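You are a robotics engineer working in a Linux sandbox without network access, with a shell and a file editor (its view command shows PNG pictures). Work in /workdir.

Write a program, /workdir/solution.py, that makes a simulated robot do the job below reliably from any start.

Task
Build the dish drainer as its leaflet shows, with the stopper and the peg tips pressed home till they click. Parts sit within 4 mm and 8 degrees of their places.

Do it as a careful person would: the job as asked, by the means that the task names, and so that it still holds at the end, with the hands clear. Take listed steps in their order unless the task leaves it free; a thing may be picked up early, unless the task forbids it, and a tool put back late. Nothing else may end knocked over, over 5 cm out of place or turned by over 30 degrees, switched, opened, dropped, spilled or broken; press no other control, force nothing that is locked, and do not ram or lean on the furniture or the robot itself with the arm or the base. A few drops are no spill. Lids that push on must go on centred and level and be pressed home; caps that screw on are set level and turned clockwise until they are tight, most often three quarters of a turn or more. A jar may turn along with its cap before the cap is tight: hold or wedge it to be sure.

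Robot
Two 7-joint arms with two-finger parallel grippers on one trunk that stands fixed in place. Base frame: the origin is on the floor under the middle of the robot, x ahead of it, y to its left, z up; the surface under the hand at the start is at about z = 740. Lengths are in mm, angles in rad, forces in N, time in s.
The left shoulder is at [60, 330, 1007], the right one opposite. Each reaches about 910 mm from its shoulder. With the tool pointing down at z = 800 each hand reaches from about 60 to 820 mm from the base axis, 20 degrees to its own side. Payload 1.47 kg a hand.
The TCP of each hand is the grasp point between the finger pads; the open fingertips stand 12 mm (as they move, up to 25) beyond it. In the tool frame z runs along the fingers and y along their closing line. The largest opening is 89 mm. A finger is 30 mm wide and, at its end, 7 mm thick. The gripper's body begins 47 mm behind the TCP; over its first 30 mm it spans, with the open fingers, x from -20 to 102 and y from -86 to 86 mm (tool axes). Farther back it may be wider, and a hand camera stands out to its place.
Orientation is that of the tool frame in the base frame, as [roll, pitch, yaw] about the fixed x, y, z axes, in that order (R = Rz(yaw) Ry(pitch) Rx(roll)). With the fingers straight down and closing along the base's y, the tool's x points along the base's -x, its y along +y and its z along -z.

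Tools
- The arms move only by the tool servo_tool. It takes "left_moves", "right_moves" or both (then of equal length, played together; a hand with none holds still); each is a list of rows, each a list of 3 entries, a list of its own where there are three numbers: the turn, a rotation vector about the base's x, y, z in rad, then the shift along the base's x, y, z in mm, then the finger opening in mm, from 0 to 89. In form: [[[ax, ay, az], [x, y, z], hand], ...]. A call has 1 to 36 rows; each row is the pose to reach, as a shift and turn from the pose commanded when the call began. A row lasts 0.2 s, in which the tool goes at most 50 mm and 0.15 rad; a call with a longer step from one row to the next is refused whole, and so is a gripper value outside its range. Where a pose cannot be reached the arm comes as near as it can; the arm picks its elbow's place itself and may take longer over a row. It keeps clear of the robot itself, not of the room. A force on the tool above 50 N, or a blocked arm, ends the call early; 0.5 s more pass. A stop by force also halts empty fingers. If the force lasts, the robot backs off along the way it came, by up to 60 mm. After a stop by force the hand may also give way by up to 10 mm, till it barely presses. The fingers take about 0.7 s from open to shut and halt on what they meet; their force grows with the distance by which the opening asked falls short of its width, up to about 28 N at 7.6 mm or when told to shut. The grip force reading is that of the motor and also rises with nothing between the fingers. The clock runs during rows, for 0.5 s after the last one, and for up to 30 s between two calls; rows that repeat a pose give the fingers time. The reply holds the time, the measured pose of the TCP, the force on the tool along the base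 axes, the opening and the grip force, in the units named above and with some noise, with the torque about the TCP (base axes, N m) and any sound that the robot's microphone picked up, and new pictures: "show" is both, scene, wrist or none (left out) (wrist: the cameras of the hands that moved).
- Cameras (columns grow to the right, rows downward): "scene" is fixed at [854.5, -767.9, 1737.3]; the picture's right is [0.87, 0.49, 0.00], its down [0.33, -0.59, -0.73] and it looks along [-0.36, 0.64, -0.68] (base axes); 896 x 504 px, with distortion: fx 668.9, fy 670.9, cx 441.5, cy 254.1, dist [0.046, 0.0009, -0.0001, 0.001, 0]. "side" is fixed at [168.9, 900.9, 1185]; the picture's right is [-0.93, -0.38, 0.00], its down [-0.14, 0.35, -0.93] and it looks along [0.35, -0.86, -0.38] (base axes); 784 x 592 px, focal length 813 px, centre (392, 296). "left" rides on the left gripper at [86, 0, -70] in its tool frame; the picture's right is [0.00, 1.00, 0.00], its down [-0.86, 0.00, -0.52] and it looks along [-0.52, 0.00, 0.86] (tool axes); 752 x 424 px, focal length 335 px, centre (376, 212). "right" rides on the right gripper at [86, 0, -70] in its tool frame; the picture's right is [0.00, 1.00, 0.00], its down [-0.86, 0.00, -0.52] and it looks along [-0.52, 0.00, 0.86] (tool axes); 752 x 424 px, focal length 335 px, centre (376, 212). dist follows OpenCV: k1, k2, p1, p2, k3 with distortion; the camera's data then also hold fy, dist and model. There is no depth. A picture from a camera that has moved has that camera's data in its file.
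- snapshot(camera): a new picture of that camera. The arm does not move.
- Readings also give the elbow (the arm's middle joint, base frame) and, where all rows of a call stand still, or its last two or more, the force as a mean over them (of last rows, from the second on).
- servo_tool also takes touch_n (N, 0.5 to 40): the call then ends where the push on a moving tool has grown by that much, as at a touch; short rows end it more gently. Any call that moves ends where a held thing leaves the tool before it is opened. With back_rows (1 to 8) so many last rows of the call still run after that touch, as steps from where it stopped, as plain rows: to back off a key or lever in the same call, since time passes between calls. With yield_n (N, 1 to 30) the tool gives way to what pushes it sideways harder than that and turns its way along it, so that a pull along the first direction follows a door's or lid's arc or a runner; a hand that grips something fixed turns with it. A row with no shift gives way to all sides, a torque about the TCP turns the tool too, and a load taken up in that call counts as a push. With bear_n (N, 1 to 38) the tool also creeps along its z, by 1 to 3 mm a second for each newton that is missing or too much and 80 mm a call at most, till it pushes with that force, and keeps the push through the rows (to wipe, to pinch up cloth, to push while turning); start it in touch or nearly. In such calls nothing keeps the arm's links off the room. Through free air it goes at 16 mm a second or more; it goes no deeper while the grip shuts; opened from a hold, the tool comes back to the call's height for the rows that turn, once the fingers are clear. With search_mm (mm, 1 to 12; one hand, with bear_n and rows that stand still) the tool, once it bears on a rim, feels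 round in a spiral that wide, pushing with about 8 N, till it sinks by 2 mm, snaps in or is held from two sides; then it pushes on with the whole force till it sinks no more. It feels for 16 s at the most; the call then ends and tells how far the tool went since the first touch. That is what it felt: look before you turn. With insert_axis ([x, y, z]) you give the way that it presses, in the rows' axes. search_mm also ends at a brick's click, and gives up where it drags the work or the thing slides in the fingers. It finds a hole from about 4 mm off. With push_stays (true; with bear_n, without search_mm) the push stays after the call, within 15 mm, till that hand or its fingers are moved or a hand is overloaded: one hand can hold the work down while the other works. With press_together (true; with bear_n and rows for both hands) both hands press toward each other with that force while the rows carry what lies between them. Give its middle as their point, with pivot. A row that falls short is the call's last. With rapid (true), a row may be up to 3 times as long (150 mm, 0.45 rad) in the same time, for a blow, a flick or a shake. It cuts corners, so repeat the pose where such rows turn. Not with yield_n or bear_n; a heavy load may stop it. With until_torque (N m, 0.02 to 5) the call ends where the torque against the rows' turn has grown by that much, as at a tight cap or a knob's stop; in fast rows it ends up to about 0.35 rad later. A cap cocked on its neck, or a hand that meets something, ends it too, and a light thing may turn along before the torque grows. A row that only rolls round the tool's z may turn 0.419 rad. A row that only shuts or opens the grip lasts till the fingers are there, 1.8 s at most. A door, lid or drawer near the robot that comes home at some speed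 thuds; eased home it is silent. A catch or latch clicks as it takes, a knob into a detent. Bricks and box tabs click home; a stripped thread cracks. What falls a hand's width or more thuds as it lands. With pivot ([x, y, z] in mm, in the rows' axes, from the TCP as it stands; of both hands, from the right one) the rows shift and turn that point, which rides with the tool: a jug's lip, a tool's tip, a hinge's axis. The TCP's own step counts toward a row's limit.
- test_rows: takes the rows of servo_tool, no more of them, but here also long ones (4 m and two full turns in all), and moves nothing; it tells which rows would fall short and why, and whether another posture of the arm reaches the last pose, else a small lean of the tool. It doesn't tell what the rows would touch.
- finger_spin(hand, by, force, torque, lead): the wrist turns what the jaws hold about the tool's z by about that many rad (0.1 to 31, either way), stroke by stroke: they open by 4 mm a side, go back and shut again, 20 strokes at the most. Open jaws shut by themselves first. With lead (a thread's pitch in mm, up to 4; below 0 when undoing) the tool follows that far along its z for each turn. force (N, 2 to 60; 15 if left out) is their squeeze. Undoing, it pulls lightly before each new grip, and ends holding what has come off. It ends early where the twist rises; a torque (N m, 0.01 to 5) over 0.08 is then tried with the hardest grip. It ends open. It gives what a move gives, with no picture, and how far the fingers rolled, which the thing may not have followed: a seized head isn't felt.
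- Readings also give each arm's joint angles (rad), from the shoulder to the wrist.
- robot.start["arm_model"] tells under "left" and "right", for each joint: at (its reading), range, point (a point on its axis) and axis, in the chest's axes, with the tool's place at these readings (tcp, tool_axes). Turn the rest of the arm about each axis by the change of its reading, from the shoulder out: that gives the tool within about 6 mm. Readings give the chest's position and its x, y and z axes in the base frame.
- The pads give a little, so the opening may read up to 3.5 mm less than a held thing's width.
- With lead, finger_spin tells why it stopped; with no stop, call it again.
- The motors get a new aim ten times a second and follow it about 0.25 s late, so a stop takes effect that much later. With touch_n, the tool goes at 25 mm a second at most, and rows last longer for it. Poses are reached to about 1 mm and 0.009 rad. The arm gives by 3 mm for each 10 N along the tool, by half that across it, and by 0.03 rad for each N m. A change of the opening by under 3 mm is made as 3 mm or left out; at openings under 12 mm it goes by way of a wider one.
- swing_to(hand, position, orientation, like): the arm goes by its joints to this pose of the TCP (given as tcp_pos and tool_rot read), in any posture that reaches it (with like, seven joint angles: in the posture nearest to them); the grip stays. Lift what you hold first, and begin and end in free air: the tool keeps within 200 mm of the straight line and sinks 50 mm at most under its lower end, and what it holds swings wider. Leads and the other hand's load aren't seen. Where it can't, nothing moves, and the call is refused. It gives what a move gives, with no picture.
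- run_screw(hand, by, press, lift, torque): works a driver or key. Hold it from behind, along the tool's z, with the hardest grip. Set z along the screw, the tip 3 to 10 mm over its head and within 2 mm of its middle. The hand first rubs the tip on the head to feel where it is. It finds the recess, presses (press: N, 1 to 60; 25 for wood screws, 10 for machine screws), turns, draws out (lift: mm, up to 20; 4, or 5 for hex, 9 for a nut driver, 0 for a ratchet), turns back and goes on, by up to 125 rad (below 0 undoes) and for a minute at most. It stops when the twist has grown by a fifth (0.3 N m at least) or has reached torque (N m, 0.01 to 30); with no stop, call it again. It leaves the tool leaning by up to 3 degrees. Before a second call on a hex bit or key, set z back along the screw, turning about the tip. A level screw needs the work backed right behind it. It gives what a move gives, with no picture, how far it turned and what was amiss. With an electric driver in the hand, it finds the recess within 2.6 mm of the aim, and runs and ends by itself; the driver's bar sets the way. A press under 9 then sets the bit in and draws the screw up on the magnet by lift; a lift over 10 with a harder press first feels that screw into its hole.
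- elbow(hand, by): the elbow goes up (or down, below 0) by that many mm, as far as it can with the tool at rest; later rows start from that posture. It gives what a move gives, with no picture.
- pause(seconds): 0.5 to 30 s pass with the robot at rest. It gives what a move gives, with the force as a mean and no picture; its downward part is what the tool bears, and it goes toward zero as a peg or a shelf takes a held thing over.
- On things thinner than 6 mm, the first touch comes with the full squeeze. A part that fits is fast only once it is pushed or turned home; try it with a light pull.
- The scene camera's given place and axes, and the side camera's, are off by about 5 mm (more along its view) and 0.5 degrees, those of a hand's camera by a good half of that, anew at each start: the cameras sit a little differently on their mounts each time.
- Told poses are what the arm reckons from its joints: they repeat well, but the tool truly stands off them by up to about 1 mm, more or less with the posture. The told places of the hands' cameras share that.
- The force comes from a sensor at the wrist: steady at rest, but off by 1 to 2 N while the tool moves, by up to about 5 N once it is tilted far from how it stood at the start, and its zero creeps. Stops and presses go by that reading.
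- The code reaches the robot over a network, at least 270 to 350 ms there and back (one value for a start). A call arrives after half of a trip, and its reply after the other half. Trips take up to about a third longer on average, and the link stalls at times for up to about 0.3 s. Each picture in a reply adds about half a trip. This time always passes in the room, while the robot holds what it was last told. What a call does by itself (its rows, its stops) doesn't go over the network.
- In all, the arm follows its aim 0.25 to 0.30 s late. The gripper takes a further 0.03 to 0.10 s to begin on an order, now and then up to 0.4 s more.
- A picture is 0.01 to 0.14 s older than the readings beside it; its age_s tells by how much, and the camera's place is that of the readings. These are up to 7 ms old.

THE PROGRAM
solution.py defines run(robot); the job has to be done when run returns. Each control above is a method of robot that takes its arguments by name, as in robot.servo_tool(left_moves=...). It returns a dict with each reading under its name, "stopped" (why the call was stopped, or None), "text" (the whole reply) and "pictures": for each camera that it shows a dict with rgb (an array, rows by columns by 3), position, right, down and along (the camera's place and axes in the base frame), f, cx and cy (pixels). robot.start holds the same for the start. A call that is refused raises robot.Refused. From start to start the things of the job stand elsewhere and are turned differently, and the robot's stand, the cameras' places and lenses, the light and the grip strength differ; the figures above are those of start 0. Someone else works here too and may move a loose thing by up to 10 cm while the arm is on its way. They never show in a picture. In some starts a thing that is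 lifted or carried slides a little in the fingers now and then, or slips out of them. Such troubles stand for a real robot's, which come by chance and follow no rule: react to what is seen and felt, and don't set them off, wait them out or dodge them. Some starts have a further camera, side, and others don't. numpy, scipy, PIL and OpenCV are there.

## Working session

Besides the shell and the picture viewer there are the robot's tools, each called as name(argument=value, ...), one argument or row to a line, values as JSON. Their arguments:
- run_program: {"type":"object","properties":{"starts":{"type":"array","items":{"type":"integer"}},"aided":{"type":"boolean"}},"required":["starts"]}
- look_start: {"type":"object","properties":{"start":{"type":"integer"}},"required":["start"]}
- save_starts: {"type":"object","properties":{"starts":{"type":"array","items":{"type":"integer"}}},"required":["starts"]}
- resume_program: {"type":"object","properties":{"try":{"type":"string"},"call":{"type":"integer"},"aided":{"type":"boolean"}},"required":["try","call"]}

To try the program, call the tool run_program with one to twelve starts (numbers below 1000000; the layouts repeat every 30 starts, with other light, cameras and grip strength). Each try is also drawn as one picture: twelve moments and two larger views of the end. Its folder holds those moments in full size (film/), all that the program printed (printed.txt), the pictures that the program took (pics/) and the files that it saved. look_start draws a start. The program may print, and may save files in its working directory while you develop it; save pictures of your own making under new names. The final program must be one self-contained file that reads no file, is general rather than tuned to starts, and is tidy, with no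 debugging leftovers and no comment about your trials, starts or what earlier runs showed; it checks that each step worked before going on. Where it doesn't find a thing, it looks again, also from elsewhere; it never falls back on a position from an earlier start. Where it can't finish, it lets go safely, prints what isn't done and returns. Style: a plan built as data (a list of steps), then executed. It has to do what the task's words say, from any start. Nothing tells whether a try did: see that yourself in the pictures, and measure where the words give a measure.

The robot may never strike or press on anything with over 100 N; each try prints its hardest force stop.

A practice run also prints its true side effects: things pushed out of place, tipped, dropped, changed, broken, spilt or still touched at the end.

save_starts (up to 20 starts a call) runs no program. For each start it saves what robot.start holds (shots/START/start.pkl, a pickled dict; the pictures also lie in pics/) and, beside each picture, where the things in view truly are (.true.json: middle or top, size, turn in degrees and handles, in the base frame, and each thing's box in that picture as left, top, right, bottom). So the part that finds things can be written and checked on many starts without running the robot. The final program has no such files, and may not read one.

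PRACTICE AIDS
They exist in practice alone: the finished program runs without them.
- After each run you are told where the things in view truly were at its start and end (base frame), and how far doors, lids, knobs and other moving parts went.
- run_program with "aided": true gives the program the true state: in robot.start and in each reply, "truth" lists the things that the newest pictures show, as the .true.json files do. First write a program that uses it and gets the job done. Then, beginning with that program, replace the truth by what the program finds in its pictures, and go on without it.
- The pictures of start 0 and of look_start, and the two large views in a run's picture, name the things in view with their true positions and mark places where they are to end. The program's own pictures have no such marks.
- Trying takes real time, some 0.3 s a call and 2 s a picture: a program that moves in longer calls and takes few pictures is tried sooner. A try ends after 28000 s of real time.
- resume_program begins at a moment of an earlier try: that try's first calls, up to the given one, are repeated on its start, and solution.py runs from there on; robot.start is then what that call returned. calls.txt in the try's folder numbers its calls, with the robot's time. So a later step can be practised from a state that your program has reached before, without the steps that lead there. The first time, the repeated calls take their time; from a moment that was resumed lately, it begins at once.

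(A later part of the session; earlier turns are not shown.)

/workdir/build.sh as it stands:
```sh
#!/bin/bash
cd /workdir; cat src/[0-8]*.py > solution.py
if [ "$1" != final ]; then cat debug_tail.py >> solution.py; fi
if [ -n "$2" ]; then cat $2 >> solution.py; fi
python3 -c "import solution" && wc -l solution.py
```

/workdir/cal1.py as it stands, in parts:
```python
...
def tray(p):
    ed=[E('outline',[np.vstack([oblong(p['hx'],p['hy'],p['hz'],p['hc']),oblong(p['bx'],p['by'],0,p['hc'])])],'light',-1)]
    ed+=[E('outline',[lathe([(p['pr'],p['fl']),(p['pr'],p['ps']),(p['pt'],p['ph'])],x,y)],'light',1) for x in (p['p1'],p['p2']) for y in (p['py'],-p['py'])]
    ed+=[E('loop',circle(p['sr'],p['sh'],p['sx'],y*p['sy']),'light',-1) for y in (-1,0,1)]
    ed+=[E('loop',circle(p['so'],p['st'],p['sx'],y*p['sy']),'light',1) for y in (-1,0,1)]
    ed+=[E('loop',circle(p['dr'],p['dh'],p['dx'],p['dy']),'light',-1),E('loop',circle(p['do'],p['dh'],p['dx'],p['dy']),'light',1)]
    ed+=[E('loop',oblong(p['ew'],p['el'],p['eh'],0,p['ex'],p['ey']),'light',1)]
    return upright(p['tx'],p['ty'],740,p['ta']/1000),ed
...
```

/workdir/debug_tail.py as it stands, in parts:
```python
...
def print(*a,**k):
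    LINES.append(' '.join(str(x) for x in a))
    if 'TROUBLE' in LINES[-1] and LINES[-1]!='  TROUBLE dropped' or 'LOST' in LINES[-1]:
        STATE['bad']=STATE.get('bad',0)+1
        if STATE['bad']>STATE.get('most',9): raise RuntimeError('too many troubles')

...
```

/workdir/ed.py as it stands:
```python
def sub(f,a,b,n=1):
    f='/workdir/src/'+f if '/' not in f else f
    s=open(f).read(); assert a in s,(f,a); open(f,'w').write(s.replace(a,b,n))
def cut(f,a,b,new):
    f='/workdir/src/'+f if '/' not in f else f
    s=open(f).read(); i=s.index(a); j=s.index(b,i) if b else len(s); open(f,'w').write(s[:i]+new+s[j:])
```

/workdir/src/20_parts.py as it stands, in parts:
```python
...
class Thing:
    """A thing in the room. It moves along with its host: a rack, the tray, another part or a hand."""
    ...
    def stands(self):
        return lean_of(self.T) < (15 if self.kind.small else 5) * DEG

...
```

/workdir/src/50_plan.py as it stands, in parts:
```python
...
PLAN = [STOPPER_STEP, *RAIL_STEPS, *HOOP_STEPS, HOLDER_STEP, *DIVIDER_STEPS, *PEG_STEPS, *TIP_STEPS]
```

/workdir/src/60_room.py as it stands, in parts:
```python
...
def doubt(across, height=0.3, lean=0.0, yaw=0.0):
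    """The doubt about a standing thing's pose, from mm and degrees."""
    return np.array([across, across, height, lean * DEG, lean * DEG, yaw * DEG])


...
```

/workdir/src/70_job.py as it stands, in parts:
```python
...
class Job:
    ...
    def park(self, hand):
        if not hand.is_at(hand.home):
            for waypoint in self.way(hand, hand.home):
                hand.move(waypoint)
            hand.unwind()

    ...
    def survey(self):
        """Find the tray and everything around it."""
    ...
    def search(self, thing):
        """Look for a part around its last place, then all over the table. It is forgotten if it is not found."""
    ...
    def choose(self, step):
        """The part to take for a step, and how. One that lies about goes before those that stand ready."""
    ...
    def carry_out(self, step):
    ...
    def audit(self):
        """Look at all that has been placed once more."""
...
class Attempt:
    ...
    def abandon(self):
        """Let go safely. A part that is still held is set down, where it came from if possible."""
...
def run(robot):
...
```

```bash
cd /workdir && cat src/50_plan.py src/60_room.py src/65_choice.py
```

```text
# ---------------------------------------------------------------- the plan

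@dataclass(eq=False)
class Step:
    """Put a part at its place on the tray. It meets its seat entry above that; on lists the steps it rests on."""
    words: str
    kind: Kind
    place: np.ndarray
    entry: float
    on: tuple = ()
    press: float = 12.0
    clicks: bool = False


STOPPER_STEP = Step("stopper in the drain", STOPPER, upright(*DRAIN, 5.5), 4.7, press=30, clicks=True)
RAIL_STEPS = tuple(Step(f"rail {k + 1} on its pins", RAIL, upright(RAIL_X, y, FLOOR), 14) for k, y in enumerate((RAIL_Y, -RAIL_Y)))
HOOP_STEPS = tuple(Step(f"hoop {k + 1} in the rails", HOOP, upright(RAIL_X + x, 0, FLOOR, math.pi / 2), 20, RAIL_STEPS)
                   for k, x in enumerate(HOLES))
HOLDER_STEP = Step("cutlery holder in its seat", HOLDER, upright(*SEAT, FLOOR, math.pi / 2), 9.5)
DIVIDER_STEPS = tuple(Step(f"divider {k + 1} in the holder", DIVIDER, HOLDER_STEP.place @ upright(x, 0, 4.3, math.pi / 2), 96, (HOLDER_STEP,))
                      for k, x in enumerate((18, -18)))
PEG_STEPS = tuple(Step(f"peg {k + 1} in its socket", PEG, upright(*p, FLOOR), 23) for k, p in enumerate(SOCKETS))
TIP_STEPS = tuple(Step(f"tip {k + 1} on its peg", TIP, peg.place @ shift(z=102), 13, (peg,), press=30, clicks=True)
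                  for k, peg in enumerate(PEG_STEPS))

PLAN = [STOPPER_STEP, *RAIL_STEPS, *HOOP_STEPS, HOLDER_STEP, *DIVIDER_STEPS, *PEG_STEPS, *TIP_STEPS]


# ---------------------------------------------------------------- what stands where, and the ways between

WORK_AREA = (170, -540), (970, 570)
STOCK = [(RAIL, 2), (HOLDER, 1), (HOOP_RACK, 1), (PEG_BLOCK, 1), (STOPPER, 1), (TIP, 3)]


def doubt(across, height=0.3, lean=0.0, yaw=0.0):
    """The doubt about a standing thing's pose, from mm and degrees."""
    return np.array([across, across, height, lean * DEG, lean * DEG, yaw * DEG])


def level(T):
    """The pose stood upright."""
    return upright(*T[:3, 3], yaw_of(T))


class Room:
    def __init__(self):
        self.things, self.shunned = [], []

    def boxes(self, *without):
        return [box for thing in self.things if thing not in without for box in thing.boxes()]

    def cloud(self, *without):
        return np.vstack([apply(thing.T, thing.kind.skin) for thing in self.things if thing not in without])

    def all(self, kind):
        return [thing for thing in self.things if thing.kind is kind]

    def is_vacant(self, kind, T, *without, give=1.5):
        points = apply(T, kind.skin[::1 + len(kind.skin) // 400])
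        return points[:, 2].min() > TABLE_Z - 4 - give and all(box.distance(points).min() > -give for box in self.boxes(*without))

    def refresh(self, thing, views, sigma, frame=None):
        """Measure a thing anew about where it was, and give the fit."""
        sigma = sigma * (1, 1, 1, 1, 1, bool(thing.kind.folds) or frame is not None)
        found = fit(thing.kind, thing.T, views, sigma, frame, self.boxes(thing))
        if found.proves(thing.kind):
            thing.T = found.T
        return found

    def carried_by(self, host):
        return [thing for thing in self.things if thing.host is host]

    def sightings(self, kind, survey, yaws, without, leniency):
        """Yields the poses at which the survey shows a thing of this kind that is not known yet, the clearest first."""
        sigma, hiding = doubt(3, yaw=2 if kind.folds else 0), self.boxes(*without)
        likely = (T for _, T in islice(survey.search(kind, yaws=yaws), 80) if self.is_vacant(kind, T, *without))
        for _ in range(4):
            fits = [fit(kind, T, survey.views, sigma, hiding=hiding) for T in islice(likely, 6)]
            for found in sorted(fits, key=Fit.merit, reverse=True):
                if found.proves(kind, leniency) and self.is_vacant(kind, found.T, *without):
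                    yield found.T

    def locate(self, thing, survey, yaws=None, leniency=1.0):
        """Find a thing in a survey; a rack counts only if its parts are seen in it. Tells whether it was found."""
        kind, parts = thing.kind, self.carried_by(thing)

        def fullness(T):
            hiding = [box.moved(T) for box in kind.solids]
            return np.mean([fit(part.kind, T @ part.local, survey.views, doubt(1, lean=1), hiding=hiding).support for part in parts])

        for T in self.sightings(kind, survey, yaws, [thing] + parts, leniency):
            if kind in RACKED and parts:
                score, T = max(((fullness(T @ half), T @ half) for half in kind.turns()), key=lambda pair: pair[0])
                if score < 0.3:
                    continue
            thing.T = T
            return True
        return False

    def settle(self, thing, views, guesses, spread):
        """The best fit of a part that may lie any way, from guesses that are off by about spread."""
        kind, hiding = thing.kind, self.boxes(thing)
        sigma = np.r_[np.ones(3), np.full(3, 2 / kind.size) * (1, 1, bool(kind.folds))]
        for share, keep in ((1, 6), (0.6, 3), (0.25, 1)):
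            fits = [fit(kind, T, views, share * spread * sigma, T @ kind.middle, hiding) for T in guesses]
            fits = sorted((f for f in fits if self.is_vacant(kind, f.T, thing, give=4)), key=Fit.gain, reverse=True)[:keep]
            guesses = [f.T for f in fits]
        return fits[0] if fits else Fit(thing.T)

    def discover(self, thing, views, middle):
        """Search the views for a part in any attitude, the lowest ones first. Tells whether it was found."""
        kind, rests, best = thing.kind, thing.kind.rests(), Fit(thing.T)
        searches = [(views, rests[:3] + [pose()])]
        searches += [([view], [raised(rest, lift) for rest in rests]) for lift in (0, 30) for view in views[:3]]
        for group, poses in searches:
            survey = Survey(group, middle[:2] - 220, middle[:2] + 220)
            hints = [hint for T in poses for hint in islice(survey.search(kind, T), 3) if self.is_vacant(kind, hint[1], give=7)]
            found = self.settle(thing, views, [T for _, T in sorted(hints, key=lambda hint: -hint[0])[:16]], 5)
            best = max(best, found, key=Fit.gain)
            print("   tier", len(hints), xyy(found.T @ kind.middle), round(found.support, 2), found.count)
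            if best.merit() > 0.6:
                break
        thing.T = best.T
        return best.proves(kind)

    def revise(self, views, middle):
        """Bring what stands around a point up to date."""
        survey = Survey(views, middle[:2] - 330, middle[:2] + 330)
        for thing in self.things:
            if not thing.host and thing.stands() and norm(thing.T[:3, 3] - middle) < 250:
                if self.refresh(thing, views, doubt(1.5, yaw=0.7)).disproves(thing.kind):
                    self.locate(thing, survey, yaw_of(thing.T) + np.arange(-35, 35) * DEG if thing.kind.folds == 1 else None)

    def spot(self, kind, survey, yaws=None, leniency=1.0):
        """Add one more thing of a kind, if the survey shows it."""
        thing = Thing(kind, pose())
        family = [thing] + [Thing(k, local, thing) for k, local in RACKED.get(kind, ())]
        self.things += family
        if self.locate(thing, survey, yaws, leniency):
            return thing
        del self.things[-len(family):]
        return None

    def strain(self, hand, tool, lift):
        """What it costs the arm to be at this pose and to rise from it."""
        (far, near), (far_up, near_up) = hand.reach(tool), hand.reach(raised(tool, lift))
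        ease, spin = min(far, near, far_up, near_up), abs(hand.spin(tool))
        if ease < 0 or spin > 130 * DEG:
            return math.inf
        shunned = sum(5 for other, T in self.shunned if other is hand and norm(untwist(inverse(T) @ tool) / (40, 40, 40, .5, .5, .5)) < 1)
        across = max(0, -hand.side * tool[1, 3] - 60) / 100
        return (spin / 1.3) ** 2 + max(0, 40 - ease) / 15 + max(0, -hand.reach(raised(tool, lift + 90))[0]) / 30 + across + shunned

    def route(self, hand, start, target, opening, load=None, held=None):
        """Waypoints from start to target, up, across and down, as low as is safe. load is held at that pose in the tool."""
        cloud = np.vstack([self.cloud(load)] + [box.skin(25) for box in hand.other.boxes()])
        boxes = [box.moved(held) for box in load.kind.solids] if load else []

        def free(start, way, least):
            return all(min(hand.reach(T)) >= -3 and hand.clearance(T, opening, cloud, boxes) >= least
                       for leg in hand.poses(way, 20 if least >= 10 else 7, start) for T in leg)

        def climb(T, height):
            least = min(10, hand.clearance(T, opening, cloud, boxes) - 1.5)
            for aside in [np.zeros(3), *circle(40, 0, n=8), *circle(90, 0, n=8)]:
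                low = shift(*aside) @ T
                way = [low, hand.within_reach(raised(low, height - T[2, 3]))]
                if free(T, way, least) and hand.clearance(way[1], opening, cloud, boxes) >= 20:
                    return way
            return None

        base = max(max(T[2, 3], T[2, 3] + TABLE_Z + 60 - lowest(boxes + finger_boxes(opening), T)) for T in (start, target))
        for height in base + np.arange(0, 260, 25):
            up, down = climb(start, height), climb(target, height)
            for pull in (0, 80, 160, -80) if up and down else ():
                middle = hand.poses([down[1]], 5, up[1])[0]
                across = [shift(x=-pull) @ middle[len(middle) // 2], down[1]] if pull else [down[1]]
                if free(up[1], across, 20):
                    way = [start] + up + across + [down[0], target]
                    return [b for a, b in zip(way, way[1:]) if not np.allclose(a, b, atol=1e-3)]
        raise Trouble(f"there is no free way for the {hand.name} hand")


# ---------------------------------------------------------------- which hand takes a part, and how

@dataclass
class Handling:
    """How a hand takes a part: pick and place are its like poses at either end.

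    place is None if the part is to be passed on; meeting is the other hand's pose if it comes from there.
    """
    cost: float
    hand: Hand
    grasp: Grasp
    pick: np.ndarray
    place: np.ndarray = None
    meeting: np.ndarray = None


def by_cost(option):
    return option.cost


class Planner:
    """Chooses the grasps that bring a part to its goal."""
    LIMIT = 40.0

    def __init__(self, room, hands, thing, goal, entry):
        self.room, self.hands, self.thing, self.kind = room, hands, thing, thing.kind
        self.goal, self.entry, self.cloud = level(goal), entry, room.cloud(thing)

    def best_turn(self, hand, grasp, T, turns, lift, limit):
        """The cheapest of a part's like poses for this grasp, and its cost."""
        best = limit, None
        options = [(self.room.strain(hand, T @ half @ grasp.tool, lift), half) for half in turns]
        for cost, half in sorted(options, key=lambda option: option[0]):
            if cost >= best[0]:
                break
            tools = [raised(T @ half @ grasp.tool, up) for up in (0, lift / 2, lift)]
            tools += [] if grasp.usual else [T @ half @ grasp.backed(by) for by in (20, 40, 60)]
            gap = min(hand.clearance(tool, grasp.opening, self.cloud) for tool in tools)
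            cost += 12 / min(gap, 12) - 1 if gap > 1 else 12 - gap
            if gap > -2.5 and cost < best[0]:
                best = cost, half
        return best

    def placing(self, hand, grasp, limit):
        """The cost of putting the part down with this grasp, and its turn there."""
        more = 0
        if not grasp.usual:
            tilt = tilt_of(grasp.tool)
            more = 2 * slant(tilt) + 10 * abs(grasp.tool[2, 1])
            if not -46 < tilt < 76:
                return limit, None
        lift = max(self.entry + 25, self.kind.lift(grasp))
        cost, place = self.best_turn(hand, grasp, self.goal, self.kind.turns(), lift, limit - more)
        return more + cost, place

    def first(self):
        """The best way to take the part from where it is."""
        return (self.thing.stands() and self.usual_pick()) or self.odd_pick()

    def usual_pick(self):
        best, limit = None, self.LIMIT
        for grasp, hand in product(sorted(self.kind.grasps, key=by_cost), self.hands):
            cost, pick = self.best_turn(hand, grasp, level(self.thing.T), self.kind.turns(), self.kind.lift(grasp), limit - grasp.cost)
            more, place = (0, None) if pick is None else self.placing(hand, grasp, limit - grasp.cost - cost)
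            if place is not None:
                limit = grasp.cost + cost + more
                best = Handling(limit, hand, grasp, pick, place)
        return best

    def odd_pick(self):
        picks, best, limit, passings = [], None, 2 * self.LIMIT, 0
        for grasp, hand in product(self.kind.odd_grasps(self.thing.T), self.hands):
            cost, pick = self.best_turn(hand, grasp, self.thing.T, [pose()], self.kind.lift(grasp), self.LIMIT)
            if pick is not None:
                picks.append(Handling(grasp.cost + cost, hand, grasp, pick))
        for option in sorted(picks, key=by_cost):
            more, place = self.placing(option.hand, option.grasp, limit - option.cost)
            if place is not None:
                limit = option.cost + more
                best = replace(option, cost=limit, place=place)
            if not self.kind.small and option.cost + 3 < limit and passings < 20:
                passings += 1
                for onward in self.passes(option.hand, option.grasp, limit - option.cost)[:1]:
                    limit = option.cost + onward.cost
                    best = replace(option, cost=limit)
        return best

    @cached_property
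    def takings(self):
        """The grasps with which a hand may take the part over: to put it down, or to pass it back."""
        kind, options = self.kind, []
        likes = kind.turns()[::1 if kind.folds else 3]
        likes += [like @ kind.flip for like in likes if kind.reversible]
        for hand, grasp in product(self.hands, kind.grasps):
            cost, place = self.placing(hand, grasp, self.LIMIT)
            options += [Handling(grasp.cost + cost, hand, grasp, like, place) for like in likes if place is not None]
        for hand, side in product(self.hands, (1, -1)):
            lying = shift(z=2 * TABLE_Z) @ turn(x=side * math.pi / 2)
            options += [Handling(grasp.cost + 8, hand, grasp, pose()) for grasp in kind.odd_grasps(lying, (0, 30, -30), [6])]
        return sorted(options, key=by_cost)

    def passes(self, giver, hold, limit, last=False):
        """Ways for the other hand to take over from this grasp, the cheapest first."""
        found = []
        body = np.vstack([box.skin(12) for box in finger_boxes(hold.opening) + body_boxes(hold.opening)])
        for option in self.takings:
            if option.hand is giver or option.cost >= limit or (last and option.place is None):
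                continue
            boxes = finger_boxes(option.grasp.opening) + body_boxes(option.grasp.opening)
            points = apply(inverse(option.pick @ option.grasp.tool) @ hold.tool, body)
            gap = min(box.distance(points).min() for box in boxes)
            if gap < 10:
                continue
            cost, meeting = self.meeting(giver, hold.tool, option.pick @ option.grasp.tool)
            cost += option.cost + 60 / min(gap, 40)
            if option.place is None and cost < limit:
                cost += min([back.cost for back in self.passes(option.hand, option.grasp, limit - cost, last=True)], default=math.inf)
            if cost < limit:
                found.append(replace(option, cost=cost, meeting=meeting))
                limit = min(limit, cost + 2)
        return sorted(found, key=by_cost)

    def meeting(self, giver, giving, taking):
        """The easiest pose before the chest for a hand that gives a part, and its cost; the grasps are in the part's frame."""
        angle, normal = math.acos(np.clip(giving[:3, 2] @ taking[:3, 2], -1, 1)), np.cross(giving[:3, 2], taking[:3, 2])
        normal = unit(normal + 1e-4 * giving[:3, 1])
        between = pose((giving[:3, 3] + taking[:3, 3]) / 2, np.c_[normal, np.cross(giving[:3, 2], normal), giving[:3, 2]])
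        facing = turn(z=(1 - giver.side) * math.pi / 2) @ FINGERS_DOWN
        best = math.inf, None
        for yaw, forward, share in product((0, -30, 30), (0, 25, 50), (1 / 2, 1 / 3, 2 / 3)):
            part = (upright(giver.shoulder[0] + 380, 0, giver.shoulder[2], yaw * DEG) @ turn(y=-forward * DEG)
                    @ facing @ turn(x=-share * angle) @ inverse(between))
            tools = (giver, part @ giving), (giver.other, part @ taking)
            cost = sum(self.room.strain(hand, tool, 0) + 3 * tool[2, 1] ** 4 + max(0, -tool[2, 0]) for hand, tool in tools)
            if cost < best[0]:
                best = cost, part @ giving
        return best
```

```bash
cd /workdir && sed -n 1,260p src/70_job.py
```

```text
# ---------------------------------------------------------------- the job

LOOKOUTS = [np.array([x, y, TABLE_Z]) for x in (420, 740) for y in (0, -320, 320)]


class Job:
    def __init__(self, robot):
        self.robot = robot
        self.hands = left, right = Hand(robot, "left", 1), Hand(robot, "right", -1)
        left.other, right.other = right, left
        self.room, self.tray, self.placed = Room(), None, {}

    def load(self, hand):
        return next(iter(self.room.carried_by(hand)), None)

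    def way(self, hand, target):
        if not self.tray:
            return [target]
        load = self.load(hand)
        return self.room.route(hand, hand.aim, target, max(hand.opening, hand.asked), load, load and load.local)

    def park(self, hand):
        if not hand.is_at(hand.home):
            for waypoint in self.way(hand, hand.home):
                hand.move(waypoint)
            hand.unwind()

    def travel(self, hand, target):
        if not self.load(hand.other):
            self.park(hand.other)
        if hand.wound and not self.load(hand):
            self.park(hand)
        way = self.way(hand, target)
        if way and not hand.can_follow(way):
            self.park(hand)
            way = self.way(hand, target)
        for waypoint in way:
            hand.move(waypoint)

    def try_travel(self, hand, target, margin=15):
        """Go to a pose if that is in reach and clear by this margin. Tells whether the hand is there."""
        load = self.load(hand)
        cloud = self.room.cloud(load)
        if min(hand.reach(target)) < 0 or hand.clearance(target, max(hand.opening, hand.asked), cloud) < margin:
            return False
        with suppress(Trouble):
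            for _ in range(2):
                way = self.way(hand, target)
                if not way or hand.can_follow(way):
                    for waypoint in way:
                        hand.move(waypoint)
                    return True
                if hand.is_at(hand.home):
                    break
                self.park(hand)
        return False

    def look_at(self, hand, point, distance, heading=0.0, tilt=0.0):
        self.travel(hand, hand.within_reach(hand.viewpoint(point, distance, heading, tilt * DEG)))
        return hand.look()

    def review(self, point, distance):
        """Pictures of a point from up to four sides, taken from this distance where there is room for it."""
        hand, views = min(self.hands, key=lambda h: norm(h.shoulder - point)), []
        with suppress(Trouble):
            self.park(hand.other)
        hand.asked = 89.0
        for spin, tilt in ((0, 31), (60, 8), (-60, 8), (20, 55)):
            heading = hand.facing(point) + hand.side * spin * DEG
            for farther in (0, 50, 100, 160):
                tool = hand.within_reach(hand.viewpoint(point, distance + farther, heading, tilt * DEG))
                if self.try_travel(hand, tool, 25):
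                    views.append(hand.look())
                    break
        return views

    def survey(self):
        """Find the tray and everything around it."""
        room, views = self.room, []
        for hand in self.hands:
            hand.asked = 14.0
            self.park(hand)
        for heading in (0, -20, 20):
            views += [self.look_at(hand, (x, y * hand.side, TABLE_Z), distance, heading * DEG, tilt) for hand in self.hands
                      for x, y, distance, tilt in ((400, 370, 400, 31), (400, 150, 400, 31), (700, 130, 430, 51), (700, 340, 430, 51))]
            self.tray = room.spot(TRAY, Survey(views, *WORK_AREA), np.arange(-125, -55, 1.0) * DEG, leniency=1.6)
            if self.tray:
                break
        else:
            raise Trouble("the tray is nowhere to be seen")
        for hand in self.hands[::-1]:
            views += self.calibrate(hand, views)
        behind = apply(self.tray.T, (0, 200, 0))[:2]
        room.spot(LEAFLET, Survey(views, behind - (130, 230), behind + (260, 230)), yaw_of(self.tray.T) + np.arange(-30, 30, 1.0) * DEG)
        for point in [None] + LOOKOUTS:
            survey = Survey(views if point is None else self.review(point, 330), *WORK_AREA)
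            for kind, wanted in STOCK:
                for _ in range(wanted - len(room.all(kind))):
                    room.spot(kind, survey)
            if all(len(room.all(kind)) == wanted for kind, wanted in STOCK):
                return

    def calibrate(self, hand, earlier):
        middle = self.tray.T[:3, 3]
        views = [self.look_at(hand, middle, distance, hand.facing(middle) + hand.side * spin * DEG, tilt)
                 for distance, spin, tilt in ((310, -95, 0), (300, -30, 25), (310, 95, 0), (330, 20, 55))]
        self.tray.T = fit(TRAY, self.tray.T, views + [view for view in earlier if view.hand is hand], doubt(5, 1, 0.1, 1),
                          mount_sigma=(3, 3, 3, 0.006, 0.006, 0.006)).T
        return views

    def follow_tray(self, view):
        seen = fit(TRAY, self.tray.T, [view], doubt(1, 0.2, yaw=0.2), hiding=self.room.boxes(self.tray))
        if seen.count >= 100 and seen.support >= 0.6:
            self.tray.T = seen.T
        elif seen.count >= 200 and seen.support < 0.25:
            raise Trouble("the tray is not where it was")

    def view_from_aside(self, hand, point):
        """A list with a picture of a point at a hand, taken along its closing line by the other hand; empty if none can be had."""
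        other, options = hand.other, []
        for distance, side, angle, (about, tilt) in product((320, 390, 460), (1, -1), (50, 75, 120), ((0, -20), (180, 80))):
            tool = other.viewpoint(point, distance, heading_of(hand.T) + (side * angle + about) * DEG, tilt * DEG)
            options.append((distance / 100 + abs(angle - 90) / 45 + self.room.strain(other, tool, 0), tool))
        for cost, tool in sorted(options, key=lambda option: option[0]):
            if cost < math.inf and self.try_travel(other, tool):
                view = other.look()
                seen = fit(TRAY, self.tray.T, [view], doubt(1.5, 0.5, yaw=0.3), hiding=self.room.boxes(self.tray))
                if seen.proves(TRAY):
                    view.tool = self.tray.T @ inverse(seen.T) @ view.tool
                self.park(other)
                return [view]
        return []

    def goal(self, step):
        """The place of a step's part, going by the parts that it rests on."""
        nominal = self.tray.T @ step.place
        offs = [untwist(inverse(nominal) @ self.placed[under].T @ inverse(under.place) @ step.place)
                for under in step.on if under in self.placed]
        return nominal @ twist(np.mean(offs, axis=0)) if offs else nominal

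    def is_home(self, step, thing):
        off = inverse(self.goal(step)) @ thing.T
        askew = abs(wrap(yaw_of(off), math.pi)) if step.kind.folds else 0
        return norm(off[:2, 3]) < 3 and abs(off[2, 3]) < 2.5 and max(askew, lean_of(off)) < 7 * DEG

    def recognise(self, thing, views):
        """Look for a part in the free places of the racks and of the tray. Tells whether it is in one."""
        room, kind = self.room, thing.kind
        seats = [(rack, rack.T @ half @ local) for rack in room.things for k, local in RACKED.get(rack.kind, ()) if k is kind
                 for half in rack.kind.turns()]
        seats += [(self.tray, self.goal(step)) for step in PLAN if step.kind is kind and step not in self.placed]
        fits = [(fit(kind, T, views, doubt(0.7, 3, 1.5, 0.5 * bool(kind.folds)), hiding=room.boxes()), host) for host, T in seats]
        found, host = max(fits, key=lambda pair: pair[0].merit(), default=(Fit(thing.T), None))
        if found.proves(kind, 0.85):
            thing.attach(host)
            thing.T = found.T
        return found.proves(kind, 0.85)

    def inspect(self, thing):
        """Make sure from close by how a part lies. Tells whether it is really there."""
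        room, kind = self.room, thing.kind
        room.things.append(thing)
        views = self.review(thing.middle(), max(190, 1.4 * kind.size))
        room.things.remove(thing)
        if not views:
            return False
        guesses = [thing.T, thing.T @ kind.flip]
        if kind.small:
            guesses += [upright(*thing.middle(), yaw * DEG) @ turn(y=lean * DEG) @ inverse(kind.middle)
                        for lean in (0, 45, 90, 115) for yaw in (range(0, 360, 30) if lean else [0])]
        found = room.settle(thing, views, guesses, 2.5)
        frame = shift(*apply(found.T, kind.middle[:3, 3]))
        flat = fit(kind, kind.laid_flat(found.T), views, doubt(1.5, 1.5, yaw=1.5), frame, room.boxes())
        T = flat.T if flat.support > found.support - 0.04 else found.T
        thing.T = T @ kind.flip if kind.reversible and T[2, 2] < 0 else T
        print("   inspected", xyy(thing.T @ kind.middle), round(found.support, 2), found.count, 'flat', round(flat.support,2), xyy(found.T))
        NOTES.append((kind.name,thing.T,[v.n for v in views],[(t.kind.name,t.T) for t in room.things]))
        return found.proves(kind, 0.85)

    def search(self, thing):
        """Look for a part around its last place, then all over the table. It is forgotten if it is not found."""
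        room = self.room
        thing.attach(None)
        room.things.remove(thing)
        for point in [np.r_[thing.middle()[:2], TABLE_Z]] + LOOKOUTS:
            views = self.review(point, 350)
            if not views:
                continue
            room.revise(views, point)
            views = [view.ignoring(room.things) for view in views]
            NOTES.append((thing.kind.name,thing.T,[v.n for v in views],[(t.kind.name,t.T) for t in room.things]))
            if self.recognise(thing, views) or (room.discover(thing, views, point) and self.inspect(thing)):
                room.things.append(thing)
                print("  FOUND", thing.kind.name, xyy(thing.T @ thing.kind.middle), thing.host and thing.host.kind.name)
                for step in PLAN:
                    if step.kind is thing.kind and step not in self.placed and self.is_home(step, thing):
                        self.placed[step] = thing
                return
        print("  LOST", thing.kind.name)

    def choose(self, step):
        """The part to take for a step, and how. One that lies about goes before those that stand ready."""
        loose = [thing for thing in self.room.all(step.kind) if thing not in self.placed.values()]
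        options = []
        for thing in sorted(loose, key=lambda t: (t.stands(), t.host is not self.tray, t.T[0, 3])):
            handling = Planner(self.room, self.hands, thing, self.goal(step), step.entry).first()
            if handling:
                options.append((handling.cost - (0 if thing.stands() else 25), thing, handling))
                if thing.stands():
                    break
        return min(options, key=lambda option: option[0], default=(0, None, None))[1:]

    def carry_out(self, step):
        for _ in range(6):
            if step in self.placed or any(under not in self.placed for under in step.on):
                return
            thing, handling = self.choose(step)
            if not thing:
                print("  TROUBLE no part or no grasp")
                return
            attempts = [Attempt(self, step, thing, handling)]
            try:
                attempts[0].pick()
                while attempts[-1].turn is None:
                    attempts.append(attempts[-1].offer(last=len(attempts) > 1))
                    attempts[-1].pick(giver=attempts[-2])
                attempts[-1].put()
                attempts[-1].let_go()
                self.placed[step] = thing
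            except (Trouble, self.robot.Refused) as trouble:
                print("  TROUBLE", trouble)
                for attempt in attempts[::-1]:
                    with suppress(Trouble):
                        attempt.abandon()
                self.search(thing)

    def audit(self):
        """Look at all that has been placed once more."""
        views = self.review(self.tray.T[:3, 3], 340)
        self.room.refresh(self.tray, views, doubt(1.5, yaw=0.5))
        for step, thing in list(self.placed.items()):
            seen = self.room.refresh(thing, views, doubt(0.5, 0.7, 1, 0.5))
            print("  audit", step.words[:9], round(seen.support, 2), seen.count, (untwist(inverse(self.goal(step)) @ thing.T) * (1, 1, 1, 57.3, 57.3, 57.3)).round(1))
            if seen.disproves(step.kind, 1.5) or not self.is_home(step, thing):
                del self.placed[step]
                self.search(thing)


NUDGES = sorted(product(1.3 * np.arange(-3, 4), 1.3 * np.arange(-2, 3), 1.6 * np.arange(-2, 3)),
                key=lambda n: n[0] ** 2 + 1.5 * n[1] ** 2 + 0.5 * n[2] ** 2)[:15]
SETTLING = np.array([0.8, 0.5, 0.8, 0.1 * DEG, 0.7 * DEG, 0.1 * DEG])


class Attempt:
    """One hand's go at a part: it takes it, and puts it at its place or passes it on."""

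    def __init__(self, job, step, thing, handling):
        self.job, self.room, self.step, self.thing, self.kind = job, job.room, step, thing, thing.kind
        self.hand, self.grasp, self.turn = handling.hand, handling.grasp, handling.place
        self.lift, self.least_ends = self.kind.lift(self.grasp), 0.45 if self.kind.small else 0.6
```

```bash
cd /workdir && sed -n 260,520p src/70_job.py; cat ed.py sm.sh lg.sh
```

```text
        self.lift, self.least_ends = self.kind.lift(self.grasp), 0.45 if self.kind.small else 0.6
        self.held = self.seen_as = inverse(self.grasp.tool)
        self.at_part, self.taken_at, self.origin = False, None, None
        thing.T = thing.T @ handling.pick
        self.upright = self.grasp.usual and handling.meeting is None
        print("  pick", self.hand.name, 'usual' if self.grasp.usual else 'ODD', xyy(self.grasp.tool), round(handling.cost, 1), round(math.degrees(heading_of(self.on_part()))), 'pass' if self.turn is None else '')

    def on_part(self, back=0.0):
        """The tool's pose for the grasp, drawn back by so much."""
        T = self.thing.T
        if not self.upright:
            return T @ self.grasp.backed(back)
        return raised(pose((T @ self.grasp.tool)[:3, 3], (level(T) @ self.grasp.tool)[:3, :3]), back)

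    def over_goal(self, height):
        """The tool's pose that holds the part so high over its place."""
        return raised(self.job.goal(self.step) @ self.turn @ inverse(self.thing.local), height)

    def height(self):
        return self.thing.T[2, 3] - self.job.goal(self.step)[2, 3]

    def holds(self):
        return max(self.grasp.width - 4.5, 1.2) < self.hand.opening < self.grasp.width + 1.5

    def check_hold(self):
        if not self.holds():
            raise Trouble(f"the {self.kind.name} has left the fingers")

    def bad_grasp(self, words):
        """The trouble to raise where another grasp should be tried."""
        self.room.shunned.append((self.hand, self.taken_at))
        return Trouble(words)

    def confirm(self):
        """Check that the part is where it was, and measure it."""
        room, thing, views = self.room, self.thing, [self.hand.look()]
        kind, host, before, frame = thing.kind, thing.host, thing.T, shift(*thing.middle())
        if host is self.hand.other:
            gone = room.refresh(thing, views, doubt(1.2, 1.2, 0.7, 0.7), frame).disproves(kind)
        elif host:
            gone = not room.refresh(host, views, doubt(1, yaw=0.3)).proves(host.kind)
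            gone &= room.refresh(thing, views, doubt(0.4, lean=0.5, yaw=0.5)).disproves(kind)
        else:
            gone = room.refresh(thing, views, doubt(2, yaw=1.5), None if thing.stands() else frame).disproves(kind)
            gone |= norm(untwist(inverse(before) @ thing.T) / doubt(3, 3, 3, 2 if thing.stands() else 3)) > 1
        if gone:
            raise Trouble(f"the {kind.name} is not where it was")

    def pick(self, giver=None):
        hand, thing = self.hand, self.thing
        hand.asked = self.grasp.opening
        self.job.travel(hand, hand.within_reach(self.on_part(max(self.lift, 60))))
        self.confirm()
        hand.move(self.on_part(self.lift))
        self.at_part = True
        self.taken_at = self.on_part()
        if not hand.feel(self.on_part(), 6) and (self.upright or norm(hand.T[:3, 3] - self.on_part()[:3, 3]) > 2):
            raise self.bad_grasp("the fingers met something")
        self.confirm()
        hand.grip(self.grasp.width - 12, level(thing.T) @ self.grasp.tool if self.upright else self.on_part())
        print("  gripped", hand.opening, hand.force)
        if not self.holds():
            raise self.bad_grasp(f"the fingers did not close on the {self.kind.name}")
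        rise, self.origin = self.lift if thing.stands() else 5, None if giver else thing.T
        thing.host, thing.local = hand, self.held
        if giver:
            giver.release()
        elif not hand.feel(raised(hand.aim, rise), 15):
            raise self.bad_grasp(f"the {self.kind.name} does not come free")
        self.check_hold()

    def measure_odd(self):
        """Find how a part sits in an odd grasp. Tells whether that is about as believed."""
        thing, view, before = self.thing, self.hand.look(), self.thing.T
        self.check_hold()
        pinch = view.tool @ shift(z=fingertip(self.grasp.width) - 4)
        guesses = [pinch @ turn(*axis * angle * DEG) @ inverse(pinch) @ before for axis in (AHEAD, SIDEWAYS) for angle in range(-42, 43, 6)]
        found = self.room.settle(thing, [view], guesses, 2)
        print("  odd", (untwist(inverse(pinch) @ found.T @ inverse(before) @ pinch) * (1, 1, 1, 57.3, 57.3, 57.3)).round(1), round(found.support, 2), found.count)
        if found.proves(self.kind):
            thing.T = found.T
        return norm(rotvec(inverse(before) @ thing.T)) < 8 * DEG

    def offer(self, last):
        """Hold the part out to the other hand, and give that hand's attempt."""
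        job, hand, thing = self.job, self.hand, self.thing
        job.park(hand.other)
        for _ in range(2):
            planner = Planner(self.room, job.hands, thing, job.goal(self.step), self.step.entry)
            for handling in planner.passes(hand, replace(self.grasp, tool=inverse(thing.local)), 2 * planner.LIMIT, last)[:5]:
                arrived = job.try_travel(hand, handling.meeting)
                self.check_hold()
                if arrived and not self.measure_odd():
                    break
                if arrived and hand.other.can_follow([thing.T @ handling.pick @ handling.grasp.backed(by) for by in (60, 0)]):
                    return Attempt(job, self.step, thing, handling)
                self.room.shunned.append((hand, handling.meeting))
        raise self.bad_grasp(f"the {self.kind.name} cannot be passed on")

    def measure(self):
        """Look at the part and its place. Tells whether it still sits in the fingers as it did."""
        thing, view = self.thing, self.hand.look()
        self.check_hold()
        self.job.follow_tray(view)
        for under in self.step.on:
            self.room.refresh(self.job.placed[under], [view], doubt(0.3, 0.3, 0.3, 0.2))
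        seen = fit(thing.kind, view.tool @ self.held, [view], SETTLING, view.tool, self.room.boxes(thing))
        thing.T = seen.T
        slide = norm(untwist(thing.local @ inverse(self.seen_as)) / SETTLING)
        return seen.ends >= self.least_ends and slide < (3.2 if thing.kind is HOLDER else 2.2)

    def measure_afresh(self):
        """Find how a part that has slid sits now, with the help of the other hand's camera."""
        hand, thing, kind = self.hand, self.thing, self.kind
        hand.feel(hand.within_reach(raised(hand.aim, max(0, self.step.entry + 45 - self.height()))), 15)
        aside = [] if kind.small else self.job.view_from_aside(hand, apply(thing.T, (0, 0, 0.3 * kind.height)))
        own = hand.look()
        self.check_hold()
        frame, hiding = upright(*own.tool[:3, 3], heading_of(own.tool)), self.room.boxes(thing)
        gripped = inverse(frame) @ own.tool @ inverse(self.grasp.tool)
        sigma = SETTLING * ((0.6, 1, 2, 1, 1, 1) if kind.small else (1.5, 1, 2, 2, 2, 2))
        sigma += 0 if self.grasp.usual else doubt(0.7, 0, 1, 1)
        fits = [fit(kind, frame @ shift(z=-down) @ turn(y=swing * DEG) @ gripped, [own] + aside, sigma, frame, hiding)
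                for down in range(-3, 25, 3) for swing in ([0] if kind.small else range(-18, 19, 3))]
        best = max(fits, key=lambda f: f.support + f.ends / 2 - norm(untwist(inverse(frame) @ f.T @ inverse(gripped)) / SETTLING) / 400)
        if not best.proves(kind):
            raise Trouble(f"it is not clear how the {kind.name} sits in the fingers")
        thing.T = best.T
        print("  afresh", len(aside), (untwist(thing.local @ self.grasp.tool) * (1, 1, 1, 57.3, 57.3, 57.3)).round(1), round(best.support, 2), round(best.ends, 2))
        alone = fit(kind, thing.T, [own], SETTLING, own.tool, hiding)
        self.held, self.seen_as, self.least_ends = thing.local, inverse(own.tool) @ alone.T, min(self.least_ends, 0.6 * alone.ends)

    def line_up(self):
        """Bring the part close over its place. Tells whether it sits in the fingers as believed."""
        entry, heading = self.step.entry, heading_of(self.over_goal(0))
        back = 15 if self.kind.small else 0
        self.job.travel(self.hand, shift(-back * math.cos(heading), -back * math.sin(heading)) @ self.over_goal(entry + 25))
        return self.measure() and self.hand.feel(self.over_goal(entry + 3), 3) | (self.height() < entry + 5) and self.measure()

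    def enter(self, nudges):
        """Lower the part gently, at one nudge after the other. Tells whether it went in."""
        hand, step = self.hand, self.step
        length = step.kind.skin[:, :2].max()
        for ahead, aside, swing in nudges if step.kind.folds else nudges[:1]:
            near = upright(*self.job.goal(step)[:3, 3], heading_of(hand.T)) @ shift(x=length)
            nudge = near @ upright(ahead, aside, 0, swing / (2 * length)) @ inverse(near)
            hand.move(nudge @ self.over_goal(max(self.height(), step.entry + 2.5)))
            free = hand.feel(nudge @ self.over_goal(step.entry - 5), 3, step=1)
            print("  probe", free, round(self.height() - step.entry, 1), hand.force, (inverse(self.job.goal(self.step)) @ self.thing.T)[:2, 3].round(1))
            if not step.kind.folds and len(nudges) > 1 and self.height() > step.entry - 2:
                hand.press(step.press, search_mm=5)
                print("  searched", round(self.height() - step.entry, 1), hand.force, (inverse(self.job.goal(self.step)) @ self.thing.T)[:2, 3].round(1))
            self.check_hold()
            if self.height() < step.entry - 2:
                return True
            if self.height() > step.entry + 3:
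                return False
            hand.move(raised(hand.aim, 3))
        return False

    def seat(self):
        """Push the part home. Tells whether it got there."""
        hand, step = self.hand, self.step
        if "snap" not in hand.heard:
            hand.feel(raised(hand.aim, -self.height() - 6), 8, step=3)
            print("  touch at", round(self.height(), 1), hand.force, (inverse(self.job.goal(step)) @ self.thing.T)[:2, 3].round(1))
        for force in (step.press, 1.25 * step.press):
            if "snap" in hand.heard if step.clicks else abs(self.height()) < 2.5:
                return True
            hand.press(force)
            print("  pressed to", round(self.height(), 1), hand.force, hand.heard)
        if step.clicks:
            return "snap" in hand.heard
        return self.height() < 0.3 * step.entry

    def put(self):
        self.hand.heard = ""
        for go in range(4):
            if go:
                self.measure_afresh()
            if self.line_up() and self.enter(NUDGES if go else NUDGES[:1]) and self.seat():
                return
        raise Trouble(f"the {self.kind.name} does not go home")

    def release(self):
        """Open the fingers and draw them clear of the part."""
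        hand = self.hand
        hand.grip(self.grasp.opening)
        if self.thing.host is hand:
            self.thing.attach(None)
        back = raised(hand.aim, self.lift) if self.upright else hand.aim @ inverse(self.grasp.tool) @ self.grasp.backed(self.lift + 15)
        self.at_part = False
        hand.move(back if min(hand.reach(back)) > -3 else hand.within_reach(back))

    def let_go(self):
        """Leave the part at its place, and check that it stays there."""
        job, step, thing = self.job, self.step, self.thing
        self.release()
        thing.attach(job.tray)
        thing.T = job.goal(step)
        seen = self.room.refresh(thing, [self.hand.look()], doubt(0.7, 1.5, 1, 1))
        off = untwist(inverse(job.tray.T @ step.place) @ thing.T)
        print("  rests", off[:3].round(1), np.degrees(off[3:]).round(1), round(seen.support, 2))
        if step.clicks:
            thing.T = job.goal(step)
        elif seen.disproves(self.kind) or not job.is_home(step, thing):
            raise Trouble(f"the {self.kind.name} is not seen at its place")

    def abandon(self):
        """Let go safely. A part that is still held is set down, where it came from if possible."""
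        hand, thing = self.hand, self.thing
        if thing.host is hand:
            hand.grip(hand.asked)
            if self.holds():
                hand.feel(hand.within_reach(raised(hand.aim, max(0, self.step.entry + 25 - self.height()))), 15)
                if self.origin is not None:
                    self.job.try_travel(hand, raised(self.origin @ inverse(thing.local), self.lift), 0)
                hand.feel(raised(hand.aim, TABLE_Z - 2 - lowest(self.kind.solids, thing.T)), 4)
        if self.at_part:
            self.release()


def run(robot):
    job = Job(robot)
    try:
        job.survey()
        for _ in range(2):
            for step in PLAN:
                if step not in job.placed:
                    print(step.words)
                    job.carry_out(step)
            job.audit()
            if len(job.placed) == len(PLAN):
                break
        for hand in job.hands:
            job.park(hand)
    except Trouble as trouble:
        print("Stopped:", trouble)
        raise
    print("DONE")


def sub(f,a,b,n=1):
    f='/workdir/src/'+f if '/' not in f else f
    s=open(f).read(); assert a in s,(f,a); open(f,'w').write(s.replace(a,b,n))
def cut(f,a,b,new):
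    f='/workdir/src/'+f if '/' not in f else f
    s=open(f).read(); i=s.index(a); j=s.index(b,i) if b else len(s); open(f,'w').write(s[:i]+new+s[j:])
#!/bin/bash
# events of each try, in short
for d in /workdir/runs/$1; do echo "== ${d##*/}: $(awk '/^[a-z]/{s=$1 $2} /FOUND|pass$|odd \[|TROUBLE|afresh [0-9]|LOST|UNSEEN|searched|STOP|thud|INJECT|Error|NOTE/{ $1=$1; sub(/stopped in row.*hand\): /,""); sub(/; the commanded.*/,""); printf "%s%s | ", (s!=p? "[" s "] ":""), substr($0,1,90); p=s}' $d/out.txt | sed 's/  */ /g')"; done
#!/bin/bash
# lg.sh run 'from pattern' lines [nofit]
f=$(ls -d /workdir/runs/$1 | tail -1)/out.txt
if [ -n "$4" ]; then grep -v '^ *File\|^ *~\|^    [a-z]\| fit ' $f; else grep -v '^ *File\|^ *~\|^    [a-z]' $f; fi | grep -A$3 -m1 "$2" | sed 's/  */ /g' | cut -c1-190
```

```bash
cd /workdir && cat > e.py <<'EOF'
from ed import *
cut('70_job.py','def run(robot):',None,'''def run(robot):
    job = Job(robot)
    try:
        job.survey()
        for _ in range(2):
            for step in PLAN:
                job.carry_out(step)
            job.audit()
            if len(job.placed) == len(PLAN):
                break
    except (Trouble, robot.Refused) as trouble:
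        print(f"Stopped: {trouble}.")
    for hand in job.hands:
        with suppress(Trouble, robot.Refused):
            job.park(hand)
    undone = [step.words for step in PLAN if step not in job.placed]
    print(f"Not done: {'; '.join(undone)}." if undone else "The dish drainer is built.")
''')
sub('70_job.py','''            thing, handling = self.choose(step)
            if not thing:
                print("  TROUBLE no part or no grasp")
                return
''','''            print(step.words)
            thing, handling = self.choose(step)
            if not thing:
                print("  TROUBLE no part or no grasp")
                if not self.search(Thing(step.kind, self.tray.T)):
                    return
                continue
''')
sub('70_job.py','''        room.things.remove(thing)
        for point in [np.r_''','''        room.things = [other for other in room.things if other is not thing]
        for point in [np.r_''')
sub('70_job.py','''                        self.placed[step] = thing
                return
        print("  LOST", thing.kind.name)
''','''                        self.placed[step] = thing
                return True
        print("  LOST", thing.kind.name)
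        return False
''')
sub('70_job.py','''It is forgotten if it is not found."""''','''Tells whether it was found."""''')
sub('70_job.py','''/ doubt(3, 3, 3, 2 if thing.stands() else 3)) > 1''','''/ doubt(3, 3, 3, 2)) > (1 if thing.stands() else 1.7)''')
sub('70_job.py','''                    with suppress(Trouble):
                        attempt.abandon()''','''                    with suppress(Trouble, self.robot.Refused):
                        attempt.abandon()''')
EOF
python3 e.py && ./build.sh dbg exp5.py
```

```text
1928 solution.py
```

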